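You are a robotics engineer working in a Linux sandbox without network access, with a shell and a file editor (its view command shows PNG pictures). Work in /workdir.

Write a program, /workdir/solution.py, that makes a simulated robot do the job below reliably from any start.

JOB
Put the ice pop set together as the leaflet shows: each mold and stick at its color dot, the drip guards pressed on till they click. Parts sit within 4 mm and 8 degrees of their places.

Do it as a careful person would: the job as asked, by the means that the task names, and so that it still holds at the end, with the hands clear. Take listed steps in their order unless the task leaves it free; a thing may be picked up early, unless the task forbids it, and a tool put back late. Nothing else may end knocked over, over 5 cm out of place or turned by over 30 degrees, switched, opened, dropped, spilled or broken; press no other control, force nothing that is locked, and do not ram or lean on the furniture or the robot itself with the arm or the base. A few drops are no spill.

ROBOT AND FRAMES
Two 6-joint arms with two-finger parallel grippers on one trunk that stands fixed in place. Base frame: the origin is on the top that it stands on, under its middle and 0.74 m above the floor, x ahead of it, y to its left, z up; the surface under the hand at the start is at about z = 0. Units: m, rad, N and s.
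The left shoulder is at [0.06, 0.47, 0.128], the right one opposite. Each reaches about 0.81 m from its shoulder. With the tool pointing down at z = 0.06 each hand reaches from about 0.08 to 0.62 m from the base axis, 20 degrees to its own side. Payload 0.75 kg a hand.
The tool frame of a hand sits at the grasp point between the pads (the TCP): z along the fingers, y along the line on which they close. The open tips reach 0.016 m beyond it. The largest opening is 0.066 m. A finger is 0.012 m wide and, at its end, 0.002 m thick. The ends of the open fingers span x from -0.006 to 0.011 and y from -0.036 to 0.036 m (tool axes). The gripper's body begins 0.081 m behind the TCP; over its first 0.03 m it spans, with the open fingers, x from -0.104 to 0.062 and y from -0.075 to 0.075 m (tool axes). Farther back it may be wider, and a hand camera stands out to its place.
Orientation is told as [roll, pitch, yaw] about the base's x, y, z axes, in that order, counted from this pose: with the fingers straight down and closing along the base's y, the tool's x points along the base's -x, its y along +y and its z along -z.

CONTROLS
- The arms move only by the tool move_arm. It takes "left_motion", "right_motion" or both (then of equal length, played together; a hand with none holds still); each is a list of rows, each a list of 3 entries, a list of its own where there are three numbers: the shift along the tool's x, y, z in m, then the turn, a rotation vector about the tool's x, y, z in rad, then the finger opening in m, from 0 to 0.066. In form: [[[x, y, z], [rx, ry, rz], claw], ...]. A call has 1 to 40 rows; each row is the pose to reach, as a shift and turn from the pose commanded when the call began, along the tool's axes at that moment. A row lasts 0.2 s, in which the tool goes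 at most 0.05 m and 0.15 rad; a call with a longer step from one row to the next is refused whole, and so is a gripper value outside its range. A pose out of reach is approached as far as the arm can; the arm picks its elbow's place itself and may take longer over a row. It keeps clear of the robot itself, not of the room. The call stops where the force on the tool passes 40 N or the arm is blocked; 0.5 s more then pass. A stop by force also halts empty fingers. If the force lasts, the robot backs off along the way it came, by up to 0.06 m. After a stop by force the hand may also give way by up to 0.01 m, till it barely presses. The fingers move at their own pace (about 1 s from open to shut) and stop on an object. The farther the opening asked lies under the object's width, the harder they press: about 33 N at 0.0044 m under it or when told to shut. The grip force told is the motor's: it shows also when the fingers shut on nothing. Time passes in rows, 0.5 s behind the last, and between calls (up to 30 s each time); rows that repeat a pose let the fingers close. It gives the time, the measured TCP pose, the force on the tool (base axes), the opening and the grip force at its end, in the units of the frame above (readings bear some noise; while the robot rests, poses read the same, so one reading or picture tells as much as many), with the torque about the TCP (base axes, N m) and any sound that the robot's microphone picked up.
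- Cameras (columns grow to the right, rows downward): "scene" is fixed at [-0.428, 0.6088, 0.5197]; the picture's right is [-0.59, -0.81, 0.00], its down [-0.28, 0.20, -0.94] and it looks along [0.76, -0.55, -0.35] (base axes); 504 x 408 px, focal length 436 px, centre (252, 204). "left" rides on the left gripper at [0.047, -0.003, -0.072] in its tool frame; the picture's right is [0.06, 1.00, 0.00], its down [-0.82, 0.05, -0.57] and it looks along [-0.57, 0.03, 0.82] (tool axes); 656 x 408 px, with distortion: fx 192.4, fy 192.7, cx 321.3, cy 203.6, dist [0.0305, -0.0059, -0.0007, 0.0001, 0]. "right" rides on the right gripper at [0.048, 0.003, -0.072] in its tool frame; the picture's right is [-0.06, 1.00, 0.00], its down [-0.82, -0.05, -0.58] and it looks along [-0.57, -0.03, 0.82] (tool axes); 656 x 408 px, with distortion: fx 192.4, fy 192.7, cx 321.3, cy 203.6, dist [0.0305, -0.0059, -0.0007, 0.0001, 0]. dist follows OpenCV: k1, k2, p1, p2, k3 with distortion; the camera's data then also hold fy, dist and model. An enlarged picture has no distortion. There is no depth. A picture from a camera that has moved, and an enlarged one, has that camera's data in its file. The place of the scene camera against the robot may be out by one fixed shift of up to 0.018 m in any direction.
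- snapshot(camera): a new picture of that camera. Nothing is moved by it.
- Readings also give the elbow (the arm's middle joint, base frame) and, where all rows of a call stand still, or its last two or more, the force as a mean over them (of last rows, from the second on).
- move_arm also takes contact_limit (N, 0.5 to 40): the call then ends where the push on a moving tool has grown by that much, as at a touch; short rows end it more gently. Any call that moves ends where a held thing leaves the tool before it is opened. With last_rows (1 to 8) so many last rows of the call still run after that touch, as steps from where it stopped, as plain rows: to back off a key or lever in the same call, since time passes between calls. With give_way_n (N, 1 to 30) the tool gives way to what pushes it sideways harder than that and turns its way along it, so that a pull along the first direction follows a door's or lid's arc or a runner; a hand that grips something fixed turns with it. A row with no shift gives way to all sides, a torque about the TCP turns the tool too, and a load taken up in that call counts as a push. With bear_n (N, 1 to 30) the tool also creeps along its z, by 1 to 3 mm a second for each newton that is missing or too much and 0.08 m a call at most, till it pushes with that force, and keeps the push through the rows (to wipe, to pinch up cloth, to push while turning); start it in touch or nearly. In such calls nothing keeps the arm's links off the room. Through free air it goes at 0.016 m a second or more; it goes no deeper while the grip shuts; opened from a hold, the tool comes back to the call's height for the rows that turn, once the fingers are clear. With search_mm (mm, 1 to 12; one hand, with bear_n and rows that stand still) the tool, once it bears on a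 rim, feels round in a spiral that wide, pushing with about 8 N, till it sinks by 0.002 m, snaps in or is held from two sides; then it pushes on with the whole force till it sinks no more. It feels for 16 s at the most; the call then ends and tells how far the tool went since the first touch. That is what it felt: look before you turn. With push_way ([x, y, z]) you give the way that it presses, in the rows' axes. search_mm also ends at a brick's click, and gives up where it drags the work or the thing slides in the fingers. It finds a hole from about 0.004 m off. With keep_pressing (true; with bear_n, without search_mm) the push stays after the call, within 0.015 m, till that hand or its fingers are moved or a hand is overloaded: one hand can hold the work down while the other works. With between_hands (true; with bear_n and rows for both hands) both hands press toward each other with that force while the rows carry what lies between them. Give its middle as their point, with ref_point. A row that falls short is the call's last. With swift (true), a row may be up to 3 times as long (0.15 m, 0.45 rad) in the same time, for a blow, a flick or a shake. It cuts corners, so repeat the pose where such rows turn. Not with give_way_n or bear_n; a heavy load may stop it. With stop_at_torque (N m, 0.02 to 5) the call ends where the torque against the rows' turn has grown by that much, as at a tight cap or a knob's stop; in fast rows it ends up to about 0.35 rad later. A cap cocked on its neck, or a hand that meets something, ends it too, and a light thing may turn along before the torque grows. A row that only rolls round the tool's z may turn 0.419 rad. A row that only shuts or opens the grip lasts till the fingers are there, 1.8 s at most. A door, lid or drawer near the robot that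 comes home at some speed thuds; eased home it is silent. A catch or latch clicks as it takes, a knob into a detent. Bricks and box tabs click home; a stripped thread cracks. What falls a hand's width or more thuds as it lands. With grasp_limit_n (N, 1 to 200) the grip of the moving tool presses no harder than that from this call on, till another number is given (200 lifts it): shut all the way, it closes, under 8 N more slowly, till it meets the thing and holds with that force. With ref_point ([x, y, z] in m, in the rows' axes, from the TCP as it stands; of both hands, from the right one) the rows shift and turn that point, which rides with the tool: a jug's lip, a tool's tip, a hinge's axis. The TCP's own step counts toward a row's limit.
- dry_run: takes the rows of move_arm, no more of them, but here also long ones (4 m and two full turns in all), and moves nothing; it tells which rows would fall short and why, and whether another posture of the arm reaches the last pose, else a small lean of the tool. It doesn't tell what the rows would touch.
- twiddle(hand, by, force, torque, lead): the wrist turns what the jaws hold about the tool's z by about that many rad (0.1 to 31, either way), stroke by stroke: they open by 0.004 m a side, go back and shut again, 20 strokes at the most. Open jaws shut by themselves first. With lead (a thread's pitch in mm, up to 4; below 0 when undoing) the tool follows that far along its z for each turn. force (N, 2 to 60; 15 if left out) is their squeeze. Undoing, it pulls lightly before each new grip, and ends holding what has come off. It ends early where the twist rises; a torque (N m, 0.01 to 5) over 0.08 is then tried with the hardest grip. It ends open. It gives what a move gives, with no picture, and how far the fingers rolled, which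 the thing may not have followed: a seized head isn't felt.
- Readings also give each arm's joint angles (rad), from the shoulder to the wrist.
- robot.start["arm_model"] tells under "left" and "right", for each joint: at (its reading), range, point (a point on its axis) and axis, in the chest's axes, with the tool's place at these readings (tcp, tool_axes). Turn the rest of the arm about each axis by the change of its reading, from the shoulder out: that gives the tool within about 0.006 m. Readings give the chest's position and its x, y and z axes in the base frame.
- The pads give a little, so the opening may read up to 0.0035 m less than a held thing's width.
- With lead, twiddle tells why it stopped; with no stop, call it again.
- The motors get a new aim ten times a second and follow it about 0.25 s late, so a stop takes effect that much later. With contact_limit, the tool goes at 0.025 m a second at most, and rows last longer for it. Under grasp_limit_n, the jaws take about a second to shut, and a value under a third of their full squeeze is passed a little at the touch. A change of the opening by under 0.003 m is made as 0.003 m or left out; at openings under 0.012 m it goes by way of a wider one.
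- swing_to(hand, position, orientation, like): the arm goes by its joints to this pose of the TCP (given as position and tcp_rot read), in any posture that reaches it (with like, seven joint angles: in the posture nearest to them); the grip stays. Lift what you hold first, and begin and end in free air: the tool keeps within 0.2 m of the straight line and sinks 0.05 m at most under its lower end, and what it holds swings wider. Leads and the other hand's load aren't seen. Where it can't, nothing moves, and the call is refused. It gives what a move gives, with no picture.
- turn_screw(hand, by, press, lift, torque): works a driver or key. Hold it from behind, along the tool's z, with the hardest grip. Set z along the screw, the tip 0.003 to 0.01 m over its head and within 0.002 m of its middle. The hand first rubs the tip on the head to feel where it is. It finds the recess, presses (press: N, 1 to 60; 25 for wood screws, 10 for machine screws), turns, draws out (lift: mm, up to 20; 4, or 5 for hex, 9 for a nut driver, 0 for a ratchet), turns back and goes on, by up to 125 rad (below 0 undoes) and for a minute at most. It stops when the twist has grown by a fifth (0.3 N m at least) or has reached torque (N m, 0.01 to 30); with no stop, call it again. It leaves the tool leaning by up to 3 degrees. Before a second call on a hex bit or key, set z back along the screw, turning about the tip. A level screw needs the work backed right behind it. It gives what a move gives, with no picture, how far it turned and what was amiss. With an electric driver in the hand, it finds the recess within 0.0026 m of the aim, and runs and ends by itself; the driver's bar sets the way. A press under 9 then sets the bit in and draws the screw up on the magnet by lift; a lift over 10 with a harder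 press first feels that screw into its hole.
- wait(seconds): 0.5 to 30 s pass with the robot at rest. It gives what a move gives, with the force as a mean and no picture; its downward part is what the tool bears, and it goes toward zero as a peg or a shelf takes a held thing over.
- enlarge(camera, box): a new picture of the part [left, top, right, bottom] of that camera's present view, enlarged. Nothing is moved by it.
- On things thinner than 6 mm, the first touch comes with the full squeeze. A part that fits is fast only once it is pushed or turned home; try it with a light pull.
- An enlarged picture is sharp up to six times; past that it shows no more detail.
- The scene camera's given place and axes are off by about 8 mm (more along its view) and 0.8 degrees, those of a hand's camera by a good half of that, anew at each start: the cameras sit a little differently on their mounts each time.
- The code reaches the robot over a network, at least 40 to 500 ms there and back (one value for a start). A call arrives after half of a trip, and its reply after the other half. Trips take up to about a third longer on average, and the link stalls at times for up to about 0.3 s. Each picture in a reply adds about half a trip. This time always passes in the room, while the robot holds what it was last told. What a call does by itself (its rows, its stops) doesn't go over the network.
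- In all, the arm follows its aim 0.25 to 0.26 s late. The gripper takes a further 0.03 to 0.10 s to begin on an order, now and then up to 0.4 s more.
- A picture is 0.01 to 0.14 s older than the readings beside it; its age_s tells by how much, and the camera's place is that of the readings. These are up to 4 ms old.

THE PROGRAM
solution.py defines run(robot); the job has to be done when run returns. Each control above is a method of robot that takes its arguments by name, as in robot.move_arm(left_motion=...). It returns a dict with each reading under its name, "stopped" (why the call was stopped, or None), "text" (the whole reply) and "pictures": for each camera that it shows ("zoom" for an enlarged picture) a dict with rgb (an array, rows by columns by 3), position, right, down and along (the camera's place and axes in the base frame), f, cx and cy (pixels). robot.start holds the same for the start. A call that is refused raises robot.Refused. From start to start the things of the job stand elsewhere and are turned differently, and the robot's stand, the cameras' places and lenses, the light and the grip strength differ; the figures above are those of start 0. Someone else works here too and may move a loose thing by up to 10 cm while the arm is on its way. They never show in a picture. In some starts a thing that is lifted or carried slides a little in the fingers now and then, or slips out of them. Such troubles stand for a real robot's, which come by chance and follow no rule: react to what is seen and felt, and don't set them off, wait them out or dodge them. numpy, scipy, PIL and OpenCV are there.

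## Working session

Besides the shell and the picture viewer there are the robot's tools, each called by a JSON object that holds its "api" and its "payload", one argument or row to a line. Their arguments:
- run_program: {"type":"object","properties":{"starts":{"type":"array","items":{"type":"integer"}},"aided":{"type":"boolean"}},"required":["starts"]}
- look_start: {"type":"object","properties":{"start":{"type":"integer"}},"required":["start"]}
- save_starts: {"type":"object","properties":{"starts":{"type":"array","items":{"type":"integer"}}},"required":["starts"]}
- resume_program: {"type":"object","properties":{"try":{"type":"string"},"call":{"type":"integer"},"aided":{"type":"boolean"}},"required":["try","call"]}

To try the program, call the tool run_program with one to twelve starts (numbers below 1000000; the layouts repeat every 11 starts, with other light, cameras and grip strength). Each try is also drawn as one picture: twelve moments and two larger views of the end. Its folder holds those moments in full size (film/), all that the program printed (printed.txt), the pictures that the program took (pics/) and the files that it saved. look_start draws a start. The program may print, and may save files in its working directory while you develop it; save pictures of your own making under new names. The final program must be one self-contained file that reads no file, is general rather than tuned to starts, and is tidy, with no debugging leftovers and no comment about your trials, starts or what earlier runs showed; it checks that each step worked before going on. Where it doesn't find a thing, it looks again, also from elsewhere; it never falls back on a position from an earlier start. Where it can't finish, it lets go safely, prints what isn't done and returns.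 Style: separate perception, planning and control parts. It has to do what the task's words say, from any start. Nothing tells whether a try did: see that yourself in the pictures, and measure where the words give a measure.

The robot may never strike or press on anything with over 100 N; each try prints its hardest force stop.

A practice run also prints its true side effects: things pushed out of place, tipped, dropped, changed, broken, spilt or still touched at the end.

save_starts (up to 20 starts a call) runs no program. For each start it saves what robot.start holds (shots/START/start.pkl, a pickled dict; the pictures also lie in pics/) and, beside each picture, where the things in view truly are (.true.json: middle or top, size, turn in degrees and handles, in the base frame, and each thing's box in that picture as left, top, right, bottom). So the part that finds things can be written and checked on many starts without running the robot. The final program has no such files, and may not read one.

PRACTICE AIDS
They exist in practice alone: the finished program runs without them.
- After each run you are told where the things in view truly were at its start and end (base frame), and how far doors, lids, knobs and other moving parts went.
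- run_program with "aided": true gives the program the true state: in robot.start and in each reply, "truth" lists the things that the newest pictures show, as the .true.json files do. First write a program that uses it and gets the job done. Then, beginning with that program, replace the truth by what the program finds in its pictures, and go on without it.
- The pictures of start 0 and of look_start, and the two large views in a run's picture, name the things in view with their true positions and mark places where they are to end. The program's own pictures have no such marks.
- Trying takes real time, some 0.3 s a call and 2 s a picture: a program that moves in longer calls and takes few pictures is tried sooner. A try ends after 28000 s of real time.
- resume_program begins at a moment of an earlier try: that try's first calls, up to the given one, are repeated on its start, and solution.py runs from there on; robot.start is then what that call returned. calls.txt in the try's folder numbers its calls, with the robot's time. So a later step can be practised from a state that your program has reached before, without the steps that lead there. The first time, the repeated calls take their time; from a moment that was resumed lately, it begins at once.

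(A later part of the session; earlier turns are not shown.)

```bash
cd /workdir && cp final_028.py solution.py && cat build.py && cat src/a_geometry.py src/b_robot.py src/c_parts.py
```

```text
import glob,sys
parts=[open(f).read().rstrip('\n') for f in sorted(glob.glob('/workdir/src/*.py'))]
text='\n\n\n'.join(parts)+'\n'
open('/workdir/dev/sol.py','w').write(text)
if len(sys.argv)>1 and sys.argv[1]=='final': open('/workdir/solution.py','w').write(text)
elif len(sys.argv)>1:
    extra=''.join(open(f).read()+'\n' for f in sys.argv[1:] if f!='dev')
    open('/workdir/solution.py','w').write(text+'\n\n'+extra+'\n\n'+open('/workdir/dev/record.py').read())
print(len(text.splitlines()),'lines')
"""Puts the ice pop set together: molds into the stand, drip guards pressed on, sticks through the guards.

The file runs from the general to the particular: geometry, models, perception, planning, control, and the job.
Poses are 4 x 4 matrices in the base frame; most functions take stacks of them as well.
"""
import itertools
from copy import copy
from dataclasses import dataclass, field, replace

import cv2
import numpy as np
from scipy import ndimage
from scipy.spatial import ConvexHull
from scipy.spatial.transform import Rotation

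# ---------------------------------------------------------------------------------------------------------------------
# Geometry
# ---------------------------------------------------------------------------------------------------------------------

X, Y, Z = 0, 1, 2
MM = 0.001
DEG = np.pi / 180


def make_pose(rotation, position):
    rotation, position = np.asarray(rotation, float), np.asarray(position, float)
    pose = np.zeros(np.broadcast_shapes(rotation.shape[:-2], position.shape[:-1]) + (4, 4))
    pose[..., :3, :3], pose[..., :3, 3], pose[..., 3, 3] = rotation, position, 1
    return pose


def shift(x=0.0, y=0.0, z=0.0):
    return make_pose(np.eye(3), np.stack(np.broadcast_arrays(x, y, z), -1))


def turn(axis, angle):
    i, j = (axis + 1) % 3, (axis + 2) % 3
    pose = np.zeros(np.shape(angle) + (4, 4))
    pose[..., axis, axis] = pose[..., 3, 3] = 1
    pose[..., i, i] = pose[..., j, j] = np.cos(angle)
    pose[..., j, i], pose[..., i, j] = np.sin(angle), -np.sin(angle)
    return pose


def invert(pose):
    back = np.swapaxes(pose[..., :3, :3], -1, -2)
    return make_pose(back, -(back @ pose[..., :3, 3:])[..., 0])


def place_points(pose, points):
    return points @ np.swapaxes(pose[..., :3, :3], -1, -2) + pose[..., None, :3, 3]


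def from_twist(twist):
    """The pose of a shift (first three numbers) and a rotation vector (last three)."""
    twist = np.asarray(twist, float)
    rotation = Rotation.from_rotvec(twist[..., 3:].reshape(-1, 3)).as_matrix()
    return make_pose(rotation.reshape(twist.shape[:-1] + (3, 3)), twist[..., :3])


def to_twist(pose):
    vector = Rotation.from_matrix(pose[..., :3, :3].reshape(-1, 3, 3)).as_rotvec()
    return np.concatenate([pose[..., :3, 3], vector.reshape(pose.shape[:-2] + (3,))], -1)


def blend(start, end, shares):
    """Poses on the straight way from one pose to another."""
    twist = to_twist(invert(start) @ end)
    return start[..., None, :, :] @ from_twist(np.asarray(shares)[:, None] * twist[..., None, :])


def length(vectors):
    return np.linalg.norm(vectors, axis=-1)


def unit(vectors):
    return vectors / (length(vectors)[..., None] + 1e-12)


def apart(first, second):
    """Distance and angle between two poses."""
    twist = to_twist(invert(first) @ second)
    return length(twist[..., :3]), length(twist[..., 3:])


def heading_of(pose):
    return np.arctan2(pose[..., Y, X], pose[..., X, X])


def levelled(pose, height):
    return shift(pose[X, 3], pose[Y, 3], height) @ turn(Z, heading_of(pose))


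def combinations(*axes):
    """Flat arrays that run through every combination of the given values."""
    return [values.ravel() for values in np.meshgrid(*axes, indexing="ij")]


def rounded_outline(half_x, half_y, radius, z, facets=4):
    """Corners of a rounded rectangle, counterclockwise."""
    corners = []
    for quarter, (sx, sy) in enumerate([(1, 1), (-1, 1), (-1, -1), (1, -1)]):
        for angle in (quarter + np.linspace(0, 1, facets + 1)) * np.pi / 2:
            corners.append([sx * (half_x - radius) + radius * np.cos(angle),
                            sy * (half_y - radius) + radius * np.sin(angle), z])
    return np.array(corners)


@dataclass
class Block:
    """An obstacle: a box whose edges along its z are rounded."""
    pose: np.ndarray
    half: tuple
    radius: float = 0.0

    def distance(self, points):
        beyond = np.abs((points - self.pose[:3, 3]) @ self.pose[:3, :3]) - self.half
        x, y, z = beyond[:, X] + self.radius, beyond[:, Y] + self.radius, beyond[:, Z]
        side = np.hypot(np.maximum(x, 0), np.maximum(y, 0)) + np.minimum(np.maximum(x, y), 0) - self.radius
        return np.hypot(np.maximum(side, 0), np.maximum(z, 0)) + np.minimum(np.maximum(side, z), 0)

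    @staticmethod
    def rod(start, end, radius):
        start, end = np.asarray(start, float), np.asarray(end, float)
        rotation = Rotation.align_vectors([end - start], [[0, 0, 1]])[0].as_matrix()
        return Block(make_pose(rotation, (start + end) / 2), (radius, radius, length(end - start) / 2), radius)
# ---------------------------------------------------------------------------------------------------------------------
# Models: the robot
# ---------------------------------------------------------------------------------------------------------------------

SIDES = ("left", "right")
SHOULDER = {"left": np.array([0.06, 0.47, 0.128]), "right": np.array([0.06, -0.47, 0.128])}
JOINT_SIGNS = {"left": np.array([-1, 1, 1, -1, 1, -1]), "right": np.ones(6)}
JOINT_AXES = (Z, Y, Y, X, Y, X)
JOINT_LOW = np.array([-2.9, -1.72, 0.45, -1.9, 0.3, -2.97])
JOINT_HIGH = np.array([2.9, 1.17, 2.9, 1.9, 2.14, 2.97])
UPPER_ARM, FOREARM, HAND = (0.06, 0.0, 0.3), 0.3, 0.2
POINTING_DOWN = turn(Y, np.pi)
WIDEST = 0.066

# Cross sections of a finger from its tip back: z, least and greatest x, inner and outer face beyond the jaw's line.
FINGER_SECTIONS = MM * np.array([(16, -3, 10, 0, 2), (0, -9, 15, 1.5, 10), (-20, -17, 21, 4, 21),
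                                 (-45, -27, 29, 7, 30), (-75, -19, 20, 8, 30)])
# The rest of the hand as boxes (x from, to, y from, to, z from, to): rail, camera, motor, bracket, wrist.
HAND_BOXES = MM * np.array([(-22, 22, -77, 77, -99, -76), (25, 62, -16, 16, -95, -70), (-40, 28, -30, 30, -135, -95),
                            (-118, -40, -26, 26, -138, -95), (-32, 32, -38, 38, -222, -135)])
FIXED_BLOCKS = [Block.rod((0, 0, 0), (0, 0, 0.046), 0.049), Block.rod((0, 0, 0), (0, 0, 0.1), 0.041),
                Block.rod((0, 0, 0.09), (-0.26, 0, 0.8), 0.024)]
for _x, _y, _z in SHOULDER.values():
    FIXED_BLOCKS += [Block.rod((_x, _y, 0), (_x, _y, height), radius) for height, radius in ((0.012, 0.108), (0.08, 0.074), (0.17, 0.062))]
    FIXED_BLOCKS += [Block(shift(_x - 0.14, _y, 0.03), (0.07, 0.06, 0.03))]
# The robot itself keeps its hands, as if they were wide open, this far from its feet.
KEEP_OUT = FIXED_BLOCKS[:3] + [Block.rod((x, y, -0.1), (x, y, 0.09), 0.114) for x, y, _ in SHOULDER.values()]


def link_poses(side, joints):
    """The poses of the six joints and, last, of the tool."""
    joints = np.asarray(joints, float) - [0, 0, np.pi / 2, 0, 0, 0]
    steps = [shift(*SHOULDER[side]), np.eye(4), shift(*UPPER_ARM), shift(FOREARM), np.eye(4), np.eye(4)]
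    poses = [np.eye(4)]
    for index, (step, axis) in enumerate(zip(steps, JOINT_AXES)):
        poses.append(poses[-1] @ step @ turn(axis, joints[..., index]))
    return poses[1:] + [poses[-1] @ shift(HAND) @ turn(Y, np.pi / 2)]


def tool_pose(side, joints):
    return link_poses(side, joints)[-1]


def solve_joints(side, pose):
    """The elbow-up joint angles for a tool pose; not a number where it is out of reach."""
    wrist = pose[..., :3, 3] - HAND * pose[..., :3, Z] - SHOULDER[side]
    upper, reach = length(UPPER_ARM), length(wrist)
    with np.errstate(invalid="ignore"):
        at_shoulder = np.arccos((upper ** 2 + reach ** 2 - FOREARM ** 2) / (2 * upper * reach))
        at_elbow = np.arccos((upper ** 2 + FOREARM ** 2 - reach ** 2) / (2 * upper * FOREARM))
    waist = np.arctan2(wrist[..., Y], wrist[..., X])
    upper_rise = np.arctan2(wrist[..., Z], length(wrist[..., :2])) + at_shoulder
    forearm_dip = np.pi - at_elbow - upper_rise
    shoulder = np.arctan2(UPPER_ARM[Z], UPPER_ARM[X]) - upper_rise
    rest = invert(turn(Z, waist) @ turn(Y, forearm_dip)) @ pose @ turn(Y, -np.pi / 2)
    return np.stack([waist, shoulder, forearm_dip + np.pi / 2 - shoulder, np.arctan2(rest[..., 1, 0], -rest[..., 2, 0]),
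                     np.arccos(np.clip(rest[..., 0, 0], -1, 1)), np.arctan2(rest[..., 0, 1], rest[..., 0, 2])], -1)


def joint_room(joints):
    """How far the joints are from a limit, or from putting the wrist over the waist; below zero where out of reach."""
    shoulder, elbow = joints[..., 1], joints[..., 2]
    ahead = UPPER_ARM[X] * np.cos(shoulder) + UPPER_ARM[Z] * np.sin(shoulder) + FOREARM * np.sin(shoulder + elbow)
    return np.nan_to_num(np.minimum(np.minimum(joints - JOINT_LOW, JOINT_HIGH - joints).min(-1), 5 * ahead - 0.3), nan=-1.0)


def jacobian(side, joints, point=None):
    """Shift of a point on the tool and turn of the tool (rows) for a turn of each joint (columns)."""
    *poses, tool = link_poses(side, joints)
    point = tool[..., :3, 3] if point is None else point
    return np.stack([np.concatenate([np.cross(pose[..., :3, axis], point - pose[..., :3, 3]), pose[..., :3, axis]], -1)
                     for pose, axis in zip(poses, JOINT_AXES)], -1)


def gravity_load(side, joints):
    """Roughly the torque of the arm's weight on each joint."""
    poses = link_poses(side, joints)
    masses = [(1, 0.8, (0.04, 0, 0.2)), (2, 0.73, (0.19, 0, 0)), (4, 0.11, (0.046, 0, 0)), (5, 0.5, (0.11, 0, 0.01))]
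    load = np.zeros(np.shape(joints))
    for link, mass, centre in masses:
        point = place_points(poses[link], np.array([centre]))[..., 0, :]
        load[..., :link + 1] -= 9.81 * mass * jacobian(side, joints, point)[..., Z, :link + 1]
    return load


def finger_corners(opening, sign, sections=FINGER_SECTIONS):
    return np.array([(x, sign * (opening / 2 + y), z) for z, *rest in sections for x in rest[:2] for y in rest[2:]])


def box_surface(box, spacing):
    axes = [np.linspace(low, high, int(np.ceil((high - low) / spacing)) + 1) for low, high in np.reshape(box, (3, 2))]
    points = np.stack(combinations(*axes), -1)
    return points[np.isclose(points[..., None], np.reshape(box, (3, 2))).any((1, 2))]


def hand_spheres(opening):
    """Spheres (x, y, z, radius) that cover the hand with the margin that it needs."""
    spheres = []
    for z in MM * np.array([16, 12, 7, 0, -8, -17, -27, -38, -50, -62, -74]):
        low, high, inner, outer = [np.interp(-z, -FINGER_SECTIONS[:, 0], column) for column in FINGER_SECTIONS.T[1:]]
        spheres += [(x, sign * (opening / 2 + y), z, 1.2 * MM + 0.04 * (0.016 - z)) for sign in (-1, 1)
                    for x in np.linspace(low, high, 3 if z > -0.01 else 4) for y in (inner, outer)]
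    spheres += [(*point, 7 * MM) for point in BODY_POINTS]
    return np.array(spheres)


BODY_POINTS = np.vstack([box_surface(box, spacing) for box, spacing in zip(HAND_BOXES, (0.023, 0.02, 0.04, 0.027, 0.045))])
# ---------------------------------------------------------------------------------------------------------------------
# Models: the parts. Each has its origin in its middle, z up as it finally stands, x across its thin side.
# ---------------------------------------------------------------------------------------------------------------------

CONTOUR, CREASE, MARK = 0, 1, 2


def loft(*outlines):
    """The corners of a convex piece from outlines given in millimetres."""
    return MM * np.vstack([rounded_outline(*outline) for outline in outlines])


def edge_samples(start, end, first, second, kind, spacing):
    """Rows of point, direction, the normals of the faces on either side, kind and length, along one edge."""
    count = max(1, round(length(end - start) / spacing))
    return [[*(start + (index + 0.5) / count * (end - start)), *unit(end - start), *first, *second, kind,
             length(end - start) / count] for index in range(count)]


class Shape:
    """A part as convex pieces, with flat outlines (marks) on top or below, some seen through a rim (window)."""

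    def __init__(self, name, pieces, marks=(), window=None, spacing=2.5 * MM, marks_only=False):
        self.name, self.window = name, window
        self.corners, self.planes, self.main_planes, rows = np.vstack(pieces), [], [], []
        self.half = np.abs(self.corners).max(0)
        self.pieces = pieces
        for corners in pieces:
            hull = ConvexHull(corners)
            self.planes.append(np.unique(hull.equations.round(7), axis=0))
            normals = np.vstack([np.eye(3), -np.eye(3)])
            if np.ptp(corners[:, Z]) > 0.08:
                normals = hull.equations[np.argmax(normals @ hull.equations[:, :3].T, 1), :3]
            self.main_planes.append(np.float32(np.column_stack([normals, -(normals @ corners.T).max(1)])))
            for facet, corner in itertools.product(range(len(hull.simplices)), range(3)):
                other = hull.neighbors[facet, corner]
                first, second = hull.equations[facet, :3], hull.equations[other, :3]
                if other > facet and first @ second < 0.99999 and not marks_only:
                    start, end = corners[np.delete(hull.simplices[facet], corner)]
                    rows += edge_samples(start, end, first, second, CREASE if first @ second < 0.3 else CONTOUR, spacing)
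        for corners in marks:
            facing = (0, 0, np.sign(corners[0, Z]))
            for start, end in zip(corners, np.roll(corners, -1, 0)):
                if length(end - start) > 1e-6:
                    rows += edge_samples(start, end, facing, facing, MARK, spacing)
        rows = np.array(rows)
        self.points, self.directions, self.first, self.second = np.split(rows[:, :12], 4, 1)
        self.kinds, self.lengths = rows[:, 12], rows[:, 13]
        self.filling = self.samples(48)
        self.boxes = [np.column_stack([corners.min(0), corners.max(0)]) for corners in pieces]

    def samples(self, count, margin=1.0 * MM):
        """Points that fill the part, evenly up to its corners."""
        points = np.random.default_rng(0).uniform(-1, 1, (6000, 3)) * self.half
        points = points[np.any([(points @ planes[:, :3].T + planes[:, 3]).max(1) < -margin for planes in self.planes], 0)]
        chosen, gaps = [], length(points)
        for _ in range(count):
            chosen.append(points[np.argmax(gaps)])
            gaps = np.minimum(gaps if len(chosen) > 1 else np.inf, length(points - chosen[-1]))
        return np.array(chosen)

    def resting(self, rotation):
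        """The pose with this rotation in which the part touches the table."""
        return shift(z=-place_points(rotation, self.corners)[..., Z].min(-1)) @ rotation

    def settled(self, pose):
        """The pose turned onto a face on which the part can rest, if it is within some degrees of that; else None."""
        ups = -self.main_planes[0][:, :3].astype(float)
        up = pose[:3, :3] @ ups[np.argmax(ups @ pose[Z, :3])]
        if up[Z] < np.cos(5 * DEG):
            return None
        return make_pose(Rotation.align_vectors([[0, 0, 1]], [up])[0].as_matrix() @ pose[:3, :3], pose[:3, 3])

    def hides(self, eye, points):
        """Which points (in the part's frame) lie behind the part as seen from the eye."""
        hidden = np.zeros(len(points), bool)
        for planes in self.planes:
            at_eye, at_points = planes[:, :3] @ eye + planes[:, 3] + 2e-4, points @ planes[:, :3].T + planes[:, 3] + 2e-4
            with np.errstate(divide="ignore", invalid="ignore"):
                crossing = at_eye / (at_eye - at_points)
            enters = np.where(at_eye > 0, np.where(at_points < 0, crossing, 2), 0).max(1)
            leaves = np.where((at_eye <= 0) & (at_points > 0), crossing, 1).min(1)
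            hidden |= enters < leaves
        return hidden

    def met_by(self, eyes, rays):
        """For each eye and its row of rays (in the part's frame): which meet the part, taken with sharp corners."""
        met = False
        for planes in self.main_planes:
            slopes = np.float32(rays) @ planes[:, :3].T + np.float32(1e-9)
            crossing = -np.float32(eyes @ planes[:, :3].T + planes[:, 3])[:, None] / slopes
            met = met | (np.where(slopes < 0, crossing, 0).max(-1) < np.where(slopes > 0, crossing, np.inf).min(-1))
        return met

    def edges_seen(self, eye):
        """The indices of the edge samples that show from the eye, and which of them lie on the outline."""
        rays = unit(eye - self.points)
        first, second = (self.first * rays).sum(1), (self.second * rays).sum(1)
        mark = self.kinds == MARK
        outline = ~mark & (first * second < 0)
        seen = outline | ((self.kinds == CREASE) & (first > 0.15) & (second > 0.15))
        seen[seen] = ~self.hides(eye, self.points[seen])
        through = first > 0.15
        if self.window is not None:
            depth = (self.half[Z] - np.abs(self.points[:, Z])) / np.maximum(first, 0.15)
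            through &= (depth < 1e-4) | (np.abs(self.points + rays * depth[:, None])[:, :2] < self.window).all(1)
        indices = np.flatnonzero(seen | (mark & through))
        return indices, outline[indices]


SLOT_PITCH, SLOT_Y, DOT_Y = 0.062, 0.008, -0.034
SLOT_X = (np.arange(4) - 1.5) * SLOT_PITCH
DOTS = [loft((7.8, 7.8, 7.8, 9.3)) + (x, DOT_Y, 0) for x in SLOT_X]
STAND = Shape("stand", [loft((130, 50, 9.5, -9), (130, 50, 9.5, 9))],
              [loft((130, 50, 9.5, 9))] + [loft((12, 23, 4.5, 9)) + (x, SLOT_Y, 0) for x in SLOT_X] + DOTS,
              spacing=5 * MM, marks_only=True)
MOLD = Shape("mold", [loft((9.7, 21.4, 2.5, -44.3), (14, 25, 5.3, 44.5))], [loft((12, 23, 3.5, 44.5))])
GUARD = Shape("drip guard", [loft((18, 29, 5.8, -1.5), (18, 29, 5.8, 9)), loft((10.7, 21.9, 2.4, -9), (10.7, 21.9, 2.4, -1))],
              [loft((15.6, 26.6, 4.4, 9)), loft((15.4, 26.5, 4.4, 1.6)), loft((2.7, 7.2, 0.5, 1.2)), loft((2.7, 7.2, 0.5, -9))],
              window=(15.6 * MM, 26.6 * MM))
STICK = Shape("stick", [(loft((21.8, 10.8, 3.5, -5), (21.8, 10.8, 3.5, 5)) + (34.1 * MM, 0, 0))[:, ::-1],
                        MM * np.array([(x, y * side, z) for x in (-1.5, 1.5) for side in (-1, 1)
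                                       for y, z in ((3, -56), (5.7, -48), (5.7, 13))])])

STICK.lengths[np.abs(STICK.directions[:, X]) > 0.99] *= 3  # its short edges tell the most about its place and lean

# The ways in which each part can lie: a turn about one of its axes, in degrees.
RESTS = {STAND: [(X, 0)],
         MOLD: [(X, 0), (X, 180)] + [(axis, angle) for axis in (X, Y) for angle in (70, 88, 106)],
         GUARD: [(X, 0), (X, 180)] + [(axis, angle) for axis in (X, Y) for angle in (25, 55, 90, 155)],
         STICK: [(X, 0), (X, 90), (Y, 70), (Y, 90), (Y, 110)]}
BOARD_TOP = 0.008
MOLD_BOARD_HALF, STICK_BOARD_HALF = np.array([0.085, 0.105]), np.array([0.1, 0.12])
MOLD_HOLDERS = [shift(x, y, 0.012) for x in (-0.042, 0.042) for y in (-0.052, 0.052)]
MOLD_HOLDER_HALF, STICK_HOLDER_HALF = (0.02, 0.031, 0.012), (0.014, 0.014, 0.022)


@dataclass
class Step:
    """How one kind of part goes onto what comes before it (its base), and how it is handled."""
    base: Shape
    seat: float  # height of its middle over that of its base
    depth: float  # how far it sinks into its base
    leeway: tuple  # how far off its foot may be, across and along, and still go in
    lift: float  # how far it has to rise to come free of a holder
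    grips: dict  # the heights at which it can be gripped, with their drawbacks
    asides: tuple  # how far off its axis it can be gripped, as a share of the way to its edge
    leans: dict  # the hand's leans against it, in degrees, with their drawbacks; above zero it points to the camera's side
    setbacks: tuple  # how far the pads may stay short of its middle
    wide_cost: float  # drawback of a grip across its wide side
    lookout: tuple  # how far aside of and above its entry it is held to see the base
    drops: tuple  # how far over its seat it may be let go
    rests: tuple  # the ways in which it may be put down for a new grip
    tries: tuple  # how often its seat is tried, in an upright and in a steep grip, before it is put down for a new one


# From some leans the camera looks straight into a mold's mouth, and cannot tell how it has turned between the pads.
MOLD_LEANS = {0: 0, 15: 0.1, 30: 0.1, 42: 0.3, 52: 0.3, 65: 0.3, 90: 0.75, 135: 0.75, 180: 0.75,
              -15: 0.75, -30: 2.5, -42: 2.5, -52: 2, -65: 1, -90: 0.75, -135: 0.75}
GUARD_LEANS = {lean: 0.15 * (lean < 0) for lean in MOLD_LEANS}
STICK_LEANS = {12: 0, 20: 0.1, 30: 0.3, -53: 0.25, -58: 0.25, -75: 0.3, -90: 0.3, 90: 0.3, 75: 0.5, -110: 0.5, 110: 0.5}
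STEPS = {MOLD: Step(STAND, seat=0.0395, depth=0.014, leeway=(0.002, 0.0018), lift=0.04, grips={0.028: 0, 0.01: 0.36},
                    asides=(0,), leans=MOLD_LEANS, setbacks=(0, 0.004, 0.008), wide_cost=0.4, lookout=(0.02, 0.035), drops=(0,),
                    rests=((X, 0), (Y, 87.2), (X, 87.7), (X, 180)), tries=(4, 4)),
         GUARD: Step(MOLD, seat=0.0475, depth=0.007, leeway=(0.0014, 0.0014), lift=0.03, grips={0.004: 0},
                     asides=(0, -0.45, 0.45), leans=GUARD_LEANS, setbacks=(0, 0.003, 0.006, 0.0085, 0.011), wide_cost=1.0,
                     lookout=(0.03, 0.035), drops=(0,), rests=((X, 0), (Y, 90), (X, 90), (X, 180)), tries=(4, 4)),
         STICK: Step(GUARD, seat=-0.011, depth=0.068, leeway=(0.001, 0.0025), lift=0.05,
                     grips={0.038: 0, 0.022: 2.5, 0.049: 2.5}, asides=(0,), leans=STICK_LEANS,
                     setbacks=(0, 0.004, 0.008, 0.011), wide_cost=0.8, lookout=(0.007, 0.022),
                     drops=(0.003, 0.02, 0.035, 0.048), rests=((X, 90), (Y, 90)), tries=(9, 3))}
TRAY_FLOOR = 1.4 * MM


def seat_on_base(shape, slot):
    return shift(*((SLOT_X[slot], SLOT_Y) if shape is MOLD else (0, 0)), STEPS[shape].seat)


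@dataclass(eq=False)
class Part:
    shape: Shape
    colour: int
    pose: np.ndarray
    slot: int = None  # at which slot it is seated

    @property
    def fixed(self):
        return self.shape is STAND or self.slot is not None

    def blocks(self):
        return [Block(self.pose @ shift(*box.mean(1)), np.ptp(box, axis=1) / 2, 1.5 * MM) for box in self.shape.boxes]

    def spheres(self):
        """Spheres (x, y, z, radius) that cover the part."""
        points = place_points(self.pose, np.vstack([box_surface(box, 0.015) for box in self.shape.boxes]))
        return np.column_stack([points, np.full(len(points), 2 * MM)])
```

```bash
cd /workdir && cat src/e_scene.py src/e_calibration.py
```

```text
CELL = 0.005
CELLS = np.stack(np.meshgrid(np.arange(-0.5, 0.9, CELL), np.arange(-0.9, 0.9, CELL), 0.0, indexing="ij"), -1)[:, :, 0]
FARTHEST = 0.6
TALLEST = 0.27


def without_specks(mask, size):
    """The part of a mask of cells that a disc of this size can sweep."""
    disc = cv2.getStructuringElement(cv2.MORPH_ELLIPSE, (round(size / CELL) | 1,) * 2)
    return cv2.morphologyEx(mask.astype(np.uint8), cv2.MORPH_OPEN, disc) > 0


def signed_distance(mask):
    return CELL * (ndimage.distance_transform_edt(~mask) - ndimage.distance_transform_edt(mask))


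def large_patches(mask, area):
    patches, count = ndimage.label(mask)
    return [patches == index for index in 1 + np.flatnonzero(np.bincount(patches.ravel())[1:] * CELL ** 2 > area)]


def cells_under(blocks, margin):
    under = np.zeros(CELLS.shape[:2], bool)
    for block in blocks:
        near = length(CELLS[..., :2] - block.pose[:2, 3]) < length(block.half) + margin
        under[near] |= block.distance(CELLS[near] + (0, 0, block.pose[Z, 3])) < margin
    return under


def cells_shown(view, cells):
    return view.locate(cells)[2] & (length(cells - view.camera[:3, 3]) < FARTHEST)


class Ground:
    """A map of the table: how far it reaches, where it is bare, where boards lie and where something tall may stand."""

    def __init__(self, views, parts):
        labels = np.array([labels_at(view, unexplained(view, parts), CELLS) * cells_shown(view, CELLS) for view in views])
        seen, table, wood = (labels > DARK).sum(0), (labels == TABLE).sum(0), (labels == WOOD).sum(0)
        feet = cells_under([block for block in FIXED_BLOCKS if block.pose[Z, 3] < 0.05], 0.0)
        surely = np.any([feet] + large_patches(without_specks(table > 0.6 * seen, 0.03), 0.015), 0)
        top, whole = np.zeros((2, *feet.shape), np.uint8)
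        outline = cv2.convexHull(np.argwhere(surely.T).astype(np.int32))
        cv2.fillConvexPoly(top, outline, 1)
        cv2.fillConvexPoly(whole, cv2.boxPoints(cv2.minAreaRect(outline)).round().astype(np.int32), 1)
        self.inward = -signed_distance(top > 0)
        bare, wooden = (table > 0.3 * seen) & (self.inward > 0), (wood > 0.3 * seen) & (self.inward > 0)
        self.boards = [block for patch in large_patches(without_specks(wooden, 0.01), 0.012) for block in self.board(patch)]
        known = bare | wooden | cells_under([block for part in parts for block in part.blocks()] + self.boards, 0.008)
        self.bare = signed_distance(~bare | cells_under(self.boards, 0.0) | feet)
        self.tall = signed_distance(without_specks(~known & (whole > 0) & (signed_distance(feet) > 0.03), 0.035)) - 0.01
        self.open = ~without_specks(~known, 0.13) & (self.inward > 0) & ~feet
        bulky = np.any([feet] + large_patches(without_specks(~known & (self.inward > 0), 0.05), 0.03), 0)
        self.roomy = self.open & (signed_distance(bulky) > 0.015) & (self.inward > 0.025)

    @staticmethod
    def board(patch):
        """The blocks of the board that a wooden patch of cells shows."""
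        centre, size, angle = cv2.minAreaRect(CELLS[patch][:, :2].astype(np.float32))
        pose, half = shift(*centre) @ turn(Z, (angle + 90 * (size[X] > size[Y])) * DEG), np.sort(size) / 2
        holders = MOLD_HOLDERS if length(half - MOLD_BOARD_HALF) < min(0.02, length(half - STICK_BOARD_HALF)) else []
        return [Block(pose, (*half, BOARD_TOP), 0.01)] + [Block(pose @ holder, MOLD_HOLDER_HALF) for holder in holders]

    def gaps(self, points):
        """How far the points are from anything tall and from walls, which may stand a little beyond the table."""
        index = np.clip(((points[..., :2] - CELLS[0, 0, :2]) / CELL + 0.5).astype(int), 0, np.array(CELLS.shape[:2]) - 1)
        row, column = index[..., 0], index[..., 1]
        return np.minimum(self.inward[row, column] + 0.07, np.maximum(self.tall[row, column], points[..., Z] - TALLEST))


class Scene:
    """What is known of the table and of the parts on it."""

    def __init__(self):
        self.parts, self.dots, self.clicked = [], (), set()
        self.ground, self.first_seen, self.riders = None, [], []

    @property
    def stand(self):
        return next((part for part in self.parts if part.shape is STAND), None)

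    def others(self, *parts):
        return [part for part in self.parts if part not in parts]

    def blocks(self, *without):
        """The obstacles on the table; a stick that was first seen upright stands in a holder."""
        holders = [Block(shift(*part.pose[:2, 3], STICK_HOLDER_HALF[Z]) @ turn(Z, heading_of(part.pose)), STICK_HOLDER_HALF)
                   for part in self.first_seen if in_holder(part.shape, part.pose)]
        return self.ground.boards + holders + [block for part in self.others(*without) for block in part.blocks()]

    def colour(self, shape, slot):
        return WHITE if shape is GUARD else self.dots[slot]

    def missing(self, shape):
        """The colours of the parts of this shape whose place is not known."""
        colours = [self.colour(shape, slot) for slot in range(len(self.dots))]
        for part in self.parts:
            if part.shape is shape:
                colours.remove(part.colour)
        return colours

    def seated(self, shape, slot):
        """The part of this shape that sits at a slot, if any does."""
        return next((part for part in self.parts if part.shape is shape and (part.slot == slot or shape is STAND)), None)

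    def seat(self, shape, slot):
        """The pose that a part is to have at a slot, or None while its base is not there."""
        base = self.seated(STEPS[shape].base, slot)
        return None if base is None else base.pose @ seat_on_base(shape, slot)

    def open_seats(self, shape):
        """For each slot that is ready for a part of this shape: the pose that it is to have."""
        return {slot: self.seat(shape, slot) for slot in range(len(self.dots))
                if self.seated(STEPS[shape].base, slot) and not self.seated(shape, slot)}

    def borne_by(self, base):
        """The seated parts that rest on a part, directly or not."""
        above = list(STEPS)[[STAND, *STEPS].index(base.shape):]
        return [part for part in self.parts
                if part.slot is not None and part.shape in above and (part.slot == base.slot or base.shape is STAND)]

    def move(self, part, pose):
        """Takes in a new pose of a part. What is fixed stays level, and what it bears moves along."""
        pose = levelled(pose, part.pose[Z, 3]) if part.fixed else pose
        for rider in self.borne_by(part):
            rider.pose = levelled(pose @ invert(part.pose) @ rider.pose, rider.pose[Z, 3])
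        part.pose = pose

    def forget(self, part):
        borne = self.borne_by(part)
        if part.shape is STAND:
            self.riders = [replace(rider, pose=invert(part.pose) @ rider.pose) for rider in borne]
        self.parts = self.others(part, *borne)

    def add(self, part):
        """Takes in a part; if it is where it belongs, it counts as seated from now on."""
        part.slot = None
        if part.shape is STAND:
            part.pose = levelled(part.pose, STAND.half[Z])
            self.parts += [replace(rider, pose=part.pose @ rider.pose) for rider in self.riders]
        else:
            for slot, seat in self.open_seats(part.shape).items():
                if part.colour == self.colour(part.shape, slot) and sits(part.pose, seat, 6 * MM, 8 * DEG):
                    part.slot, part.pose = slot, levelled(part.pose, seat[Z, 3])
                elif part.shape is GUARD and slot in self.clicked and sits(part.pose, seat, 0.015, np.inf):
                    part.slot, part.pose = slot, seat
        self.parts.append(part)

    def supports(self, shape, near=(0, 0), within=np.inf):
        """The points on which a part of this shape may rest."""
        points = [CELLS[self.ground.roomy if shape is GUARD else self.ground.open]]
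        if shape is not STAND:
            uppermost = [max(part.blocks(), key=lambda block: block.pose[Z, 3]) for part in self.parts]
            points += [CELLS[cells_under([block], 0.0) & self.ground.open] + (0, 0, block.pose[Z, 3] + block.half[Z])
                       for block in self.blocks(*self.parts) + uppermost if block.pose[Z, Z] > 0.99]
            points += [seat[:3, 3] + rounded_outline(0.001, 0.001, 0.001, -shape.half[Z]) for seat in self.open_seats(shape).values()]
        points = np.vstack(points)
        return points[length(points[:, :2] - near[:2]) < within]

    def free_spots(self, near, count, spacing=0.06):
        """Bare places ahead of the trunk with room round them, the nearest first."""
        spots = CELLS[(self.ground.bare > 0.045) & ~cells_under(self.blocks(), 0.055) & (CELLS[..., X] > 0)]
        spots, chosen = spots[np.argsort(length(spots - near))], []
        while len(spots) and len(chosen) < count:
            chosen.append(spots[0])
            spots = spots[length(spots - spots[0]) > spacing]
        return np.reshape(chosen, (-1, 3))


def sits(pose, seat, distance, angle):
    """Whether a part is this near to a pose, either way round."""
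    distances, angles = apart(pose, seat @ turn(Z, np.array([0, np.pi])))
    return distances[0] < distance and angles.min() < angle
class Calibration:
    """Where an arm truly is for its readings: offsets of its joints, of its camera's mount and of its base."""
    SPREAD = np.array([0.02, 0.02, 0.02, 0.05, 0.03, 0.03] + [0.005] * 3 + [0.008] * 3 + [0.003] * 3 + [0.006] * 3)

    def __init__(self, side, mount, palette, errors=np.zeros(18)):
        self.side, self.mount, self.palette = side, mount, palette
        self.adopt(errors)

    def adopt(self, errors):
        self.errors = errors
        self.base = shift(*SHOULDER[self.side]) @ from_twist(errors[12:]) @ shift(*-SHOULDER[self.side])
        self.eye = self.mount @ from_twist(errors[6:12])

    def links(self, joints):
        return [self.base @ pose for pose in link_poses(self.side, joints + self.errors[:6])]

    def tool(self, joints):
        return self.base @ tool_pose(self.side, joints + self.errors[:6])

    def camera(self, joints):
        return self.tool(joints) @ self.eye

    def joints(self, tool):
        return solve_joints(self.side, invert(self.base) @ tool) - self.errors[:6]

    def sensitivity(self, joints, stand):
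        """How the stand seems to shift and turn (in its own frame) for each error, then for a move on the table."""
        seen = invert(self.camera(joints)) @ stand
        changed = [Calibration(self.side, self.mount, None, self.errors + step).camera(joints) for step in 1e-5 * np.eye(18)]
        slopes = np.moveaxis(to_twist(invert(seen) @ invert(np.array(changed)) @ stand), 0, -1) / 1e-5
        return np.concatenate([slopes, np.broadcast_to(np.eye(6)[:, [0, 1, 5]], slopes.shape[:-1] + (3,))], -1)


class Sighting:
    """The stand as one view shows it: its pose in the camera's frame, and how firmly (in its own frame)."""
    NOISE = np.array([0.4 * MM, 0.4 * MM, 0.5 * MM, 0.003, 0.002, 0.002])

    def __init__(self, view, fit):
        rotation = np.kron(np.eye(2), fit.pose[:3, :3])
        doubt = np.linalg.inv(rotation.T @ fit.information @ rotation + np.eye(6)) + np.diag(self.NOISE ** 2)
        self.view, self.seen, self.clarity = view, invert(view.camera) @ fit.pose, fit.quality * fit.support
        self.firmness, self.misfit = np.linalg.cholesky(np.linalg.inv(doubt)).T, 0.0


def reconcile(calibrations, sightings):
    """Finds the errors with which all sightings show the stand in one place on the table; returns that place."""
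    spread = np.concatenate([Calibration.SPREAD] * len(calibrations) + [np.full(3, 100)])
    stand = levelled(sightings[-1].view.camera @ sightings[-1].seen, STAND.half[Z])
    for tolerance in (np.inf, 30, 10, 5, 4, 4):
        errors = np.concatenate([calibration.errors for calibration in calibrations] + [np.zeros(3)])
        information, pull = np.diag(spread ** -2.0), -errors / spread ** 2
        for sighting in sightings:
            calibration, joints = sighting.view.calibration, sighting.view.joints
            miss = sighting.firmness @ to_twist(invert(stand) @ calibration.camera(joints) @ sighting.seen)
            slope = np.zeros((6, len(spread)))
            columns = np.r_[18 * calibrations.index(calibration) + np.arange(18), -3:0]
            slope[:, columns] = sighting.firmness @ calibration.sensitivity(joints, stand)
            sighting.misfit = length(miss)
            trust = 1 / (1 + (sighting.misfit / tolerance) ** 2)
            information, pull = information + trust * slope.T @ slope, pull + trust * slope.T @ miss
        *steps, (x, y, yaw) = np.split(np.linalg.solve(information, pull), 18 * np.arange(1, len(calibrations) + 1))
        for calibration, step in zip(calibrations, steps):
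            calibration.adopt(calibration.errors + step)
        stand = stand @ shift(x, y) @ turn(Z, yaw)
    return stand


def calibrate(calibrations, sightings):
    """Reconciles the sightings; while that takes larger errors than an arm has, it drops the least clear one."""
    while sightings:
        stand = reconcile(calibrations, sightings)
        if all(length(calibration.errors / calibration.SPREAD) < 6 for calibration in calibrations):
            return stand
        sightings.remove(min(sightings, key=lambda sighting: sighting.clarity))
        for calibration in calibrations:
            calibration.adopt(np.zeros(18))
    return None


def read_dots(stand, views):
    """The colour of the dot at each slot."""
    dots = place_points(stand, np.array([rounded_outline(0.004, 0.004, 0.004, 0.009) + (x, DOT_Y, 0) for x in SLOT_X]))
    labels = np.hstack([labels_at(view, view.labels, dots) for view in views])
    return max(itertools.permutations(COLOUR_NAMES), key=lambda order: (labels == np.array(order)[:, None]).sum())
```

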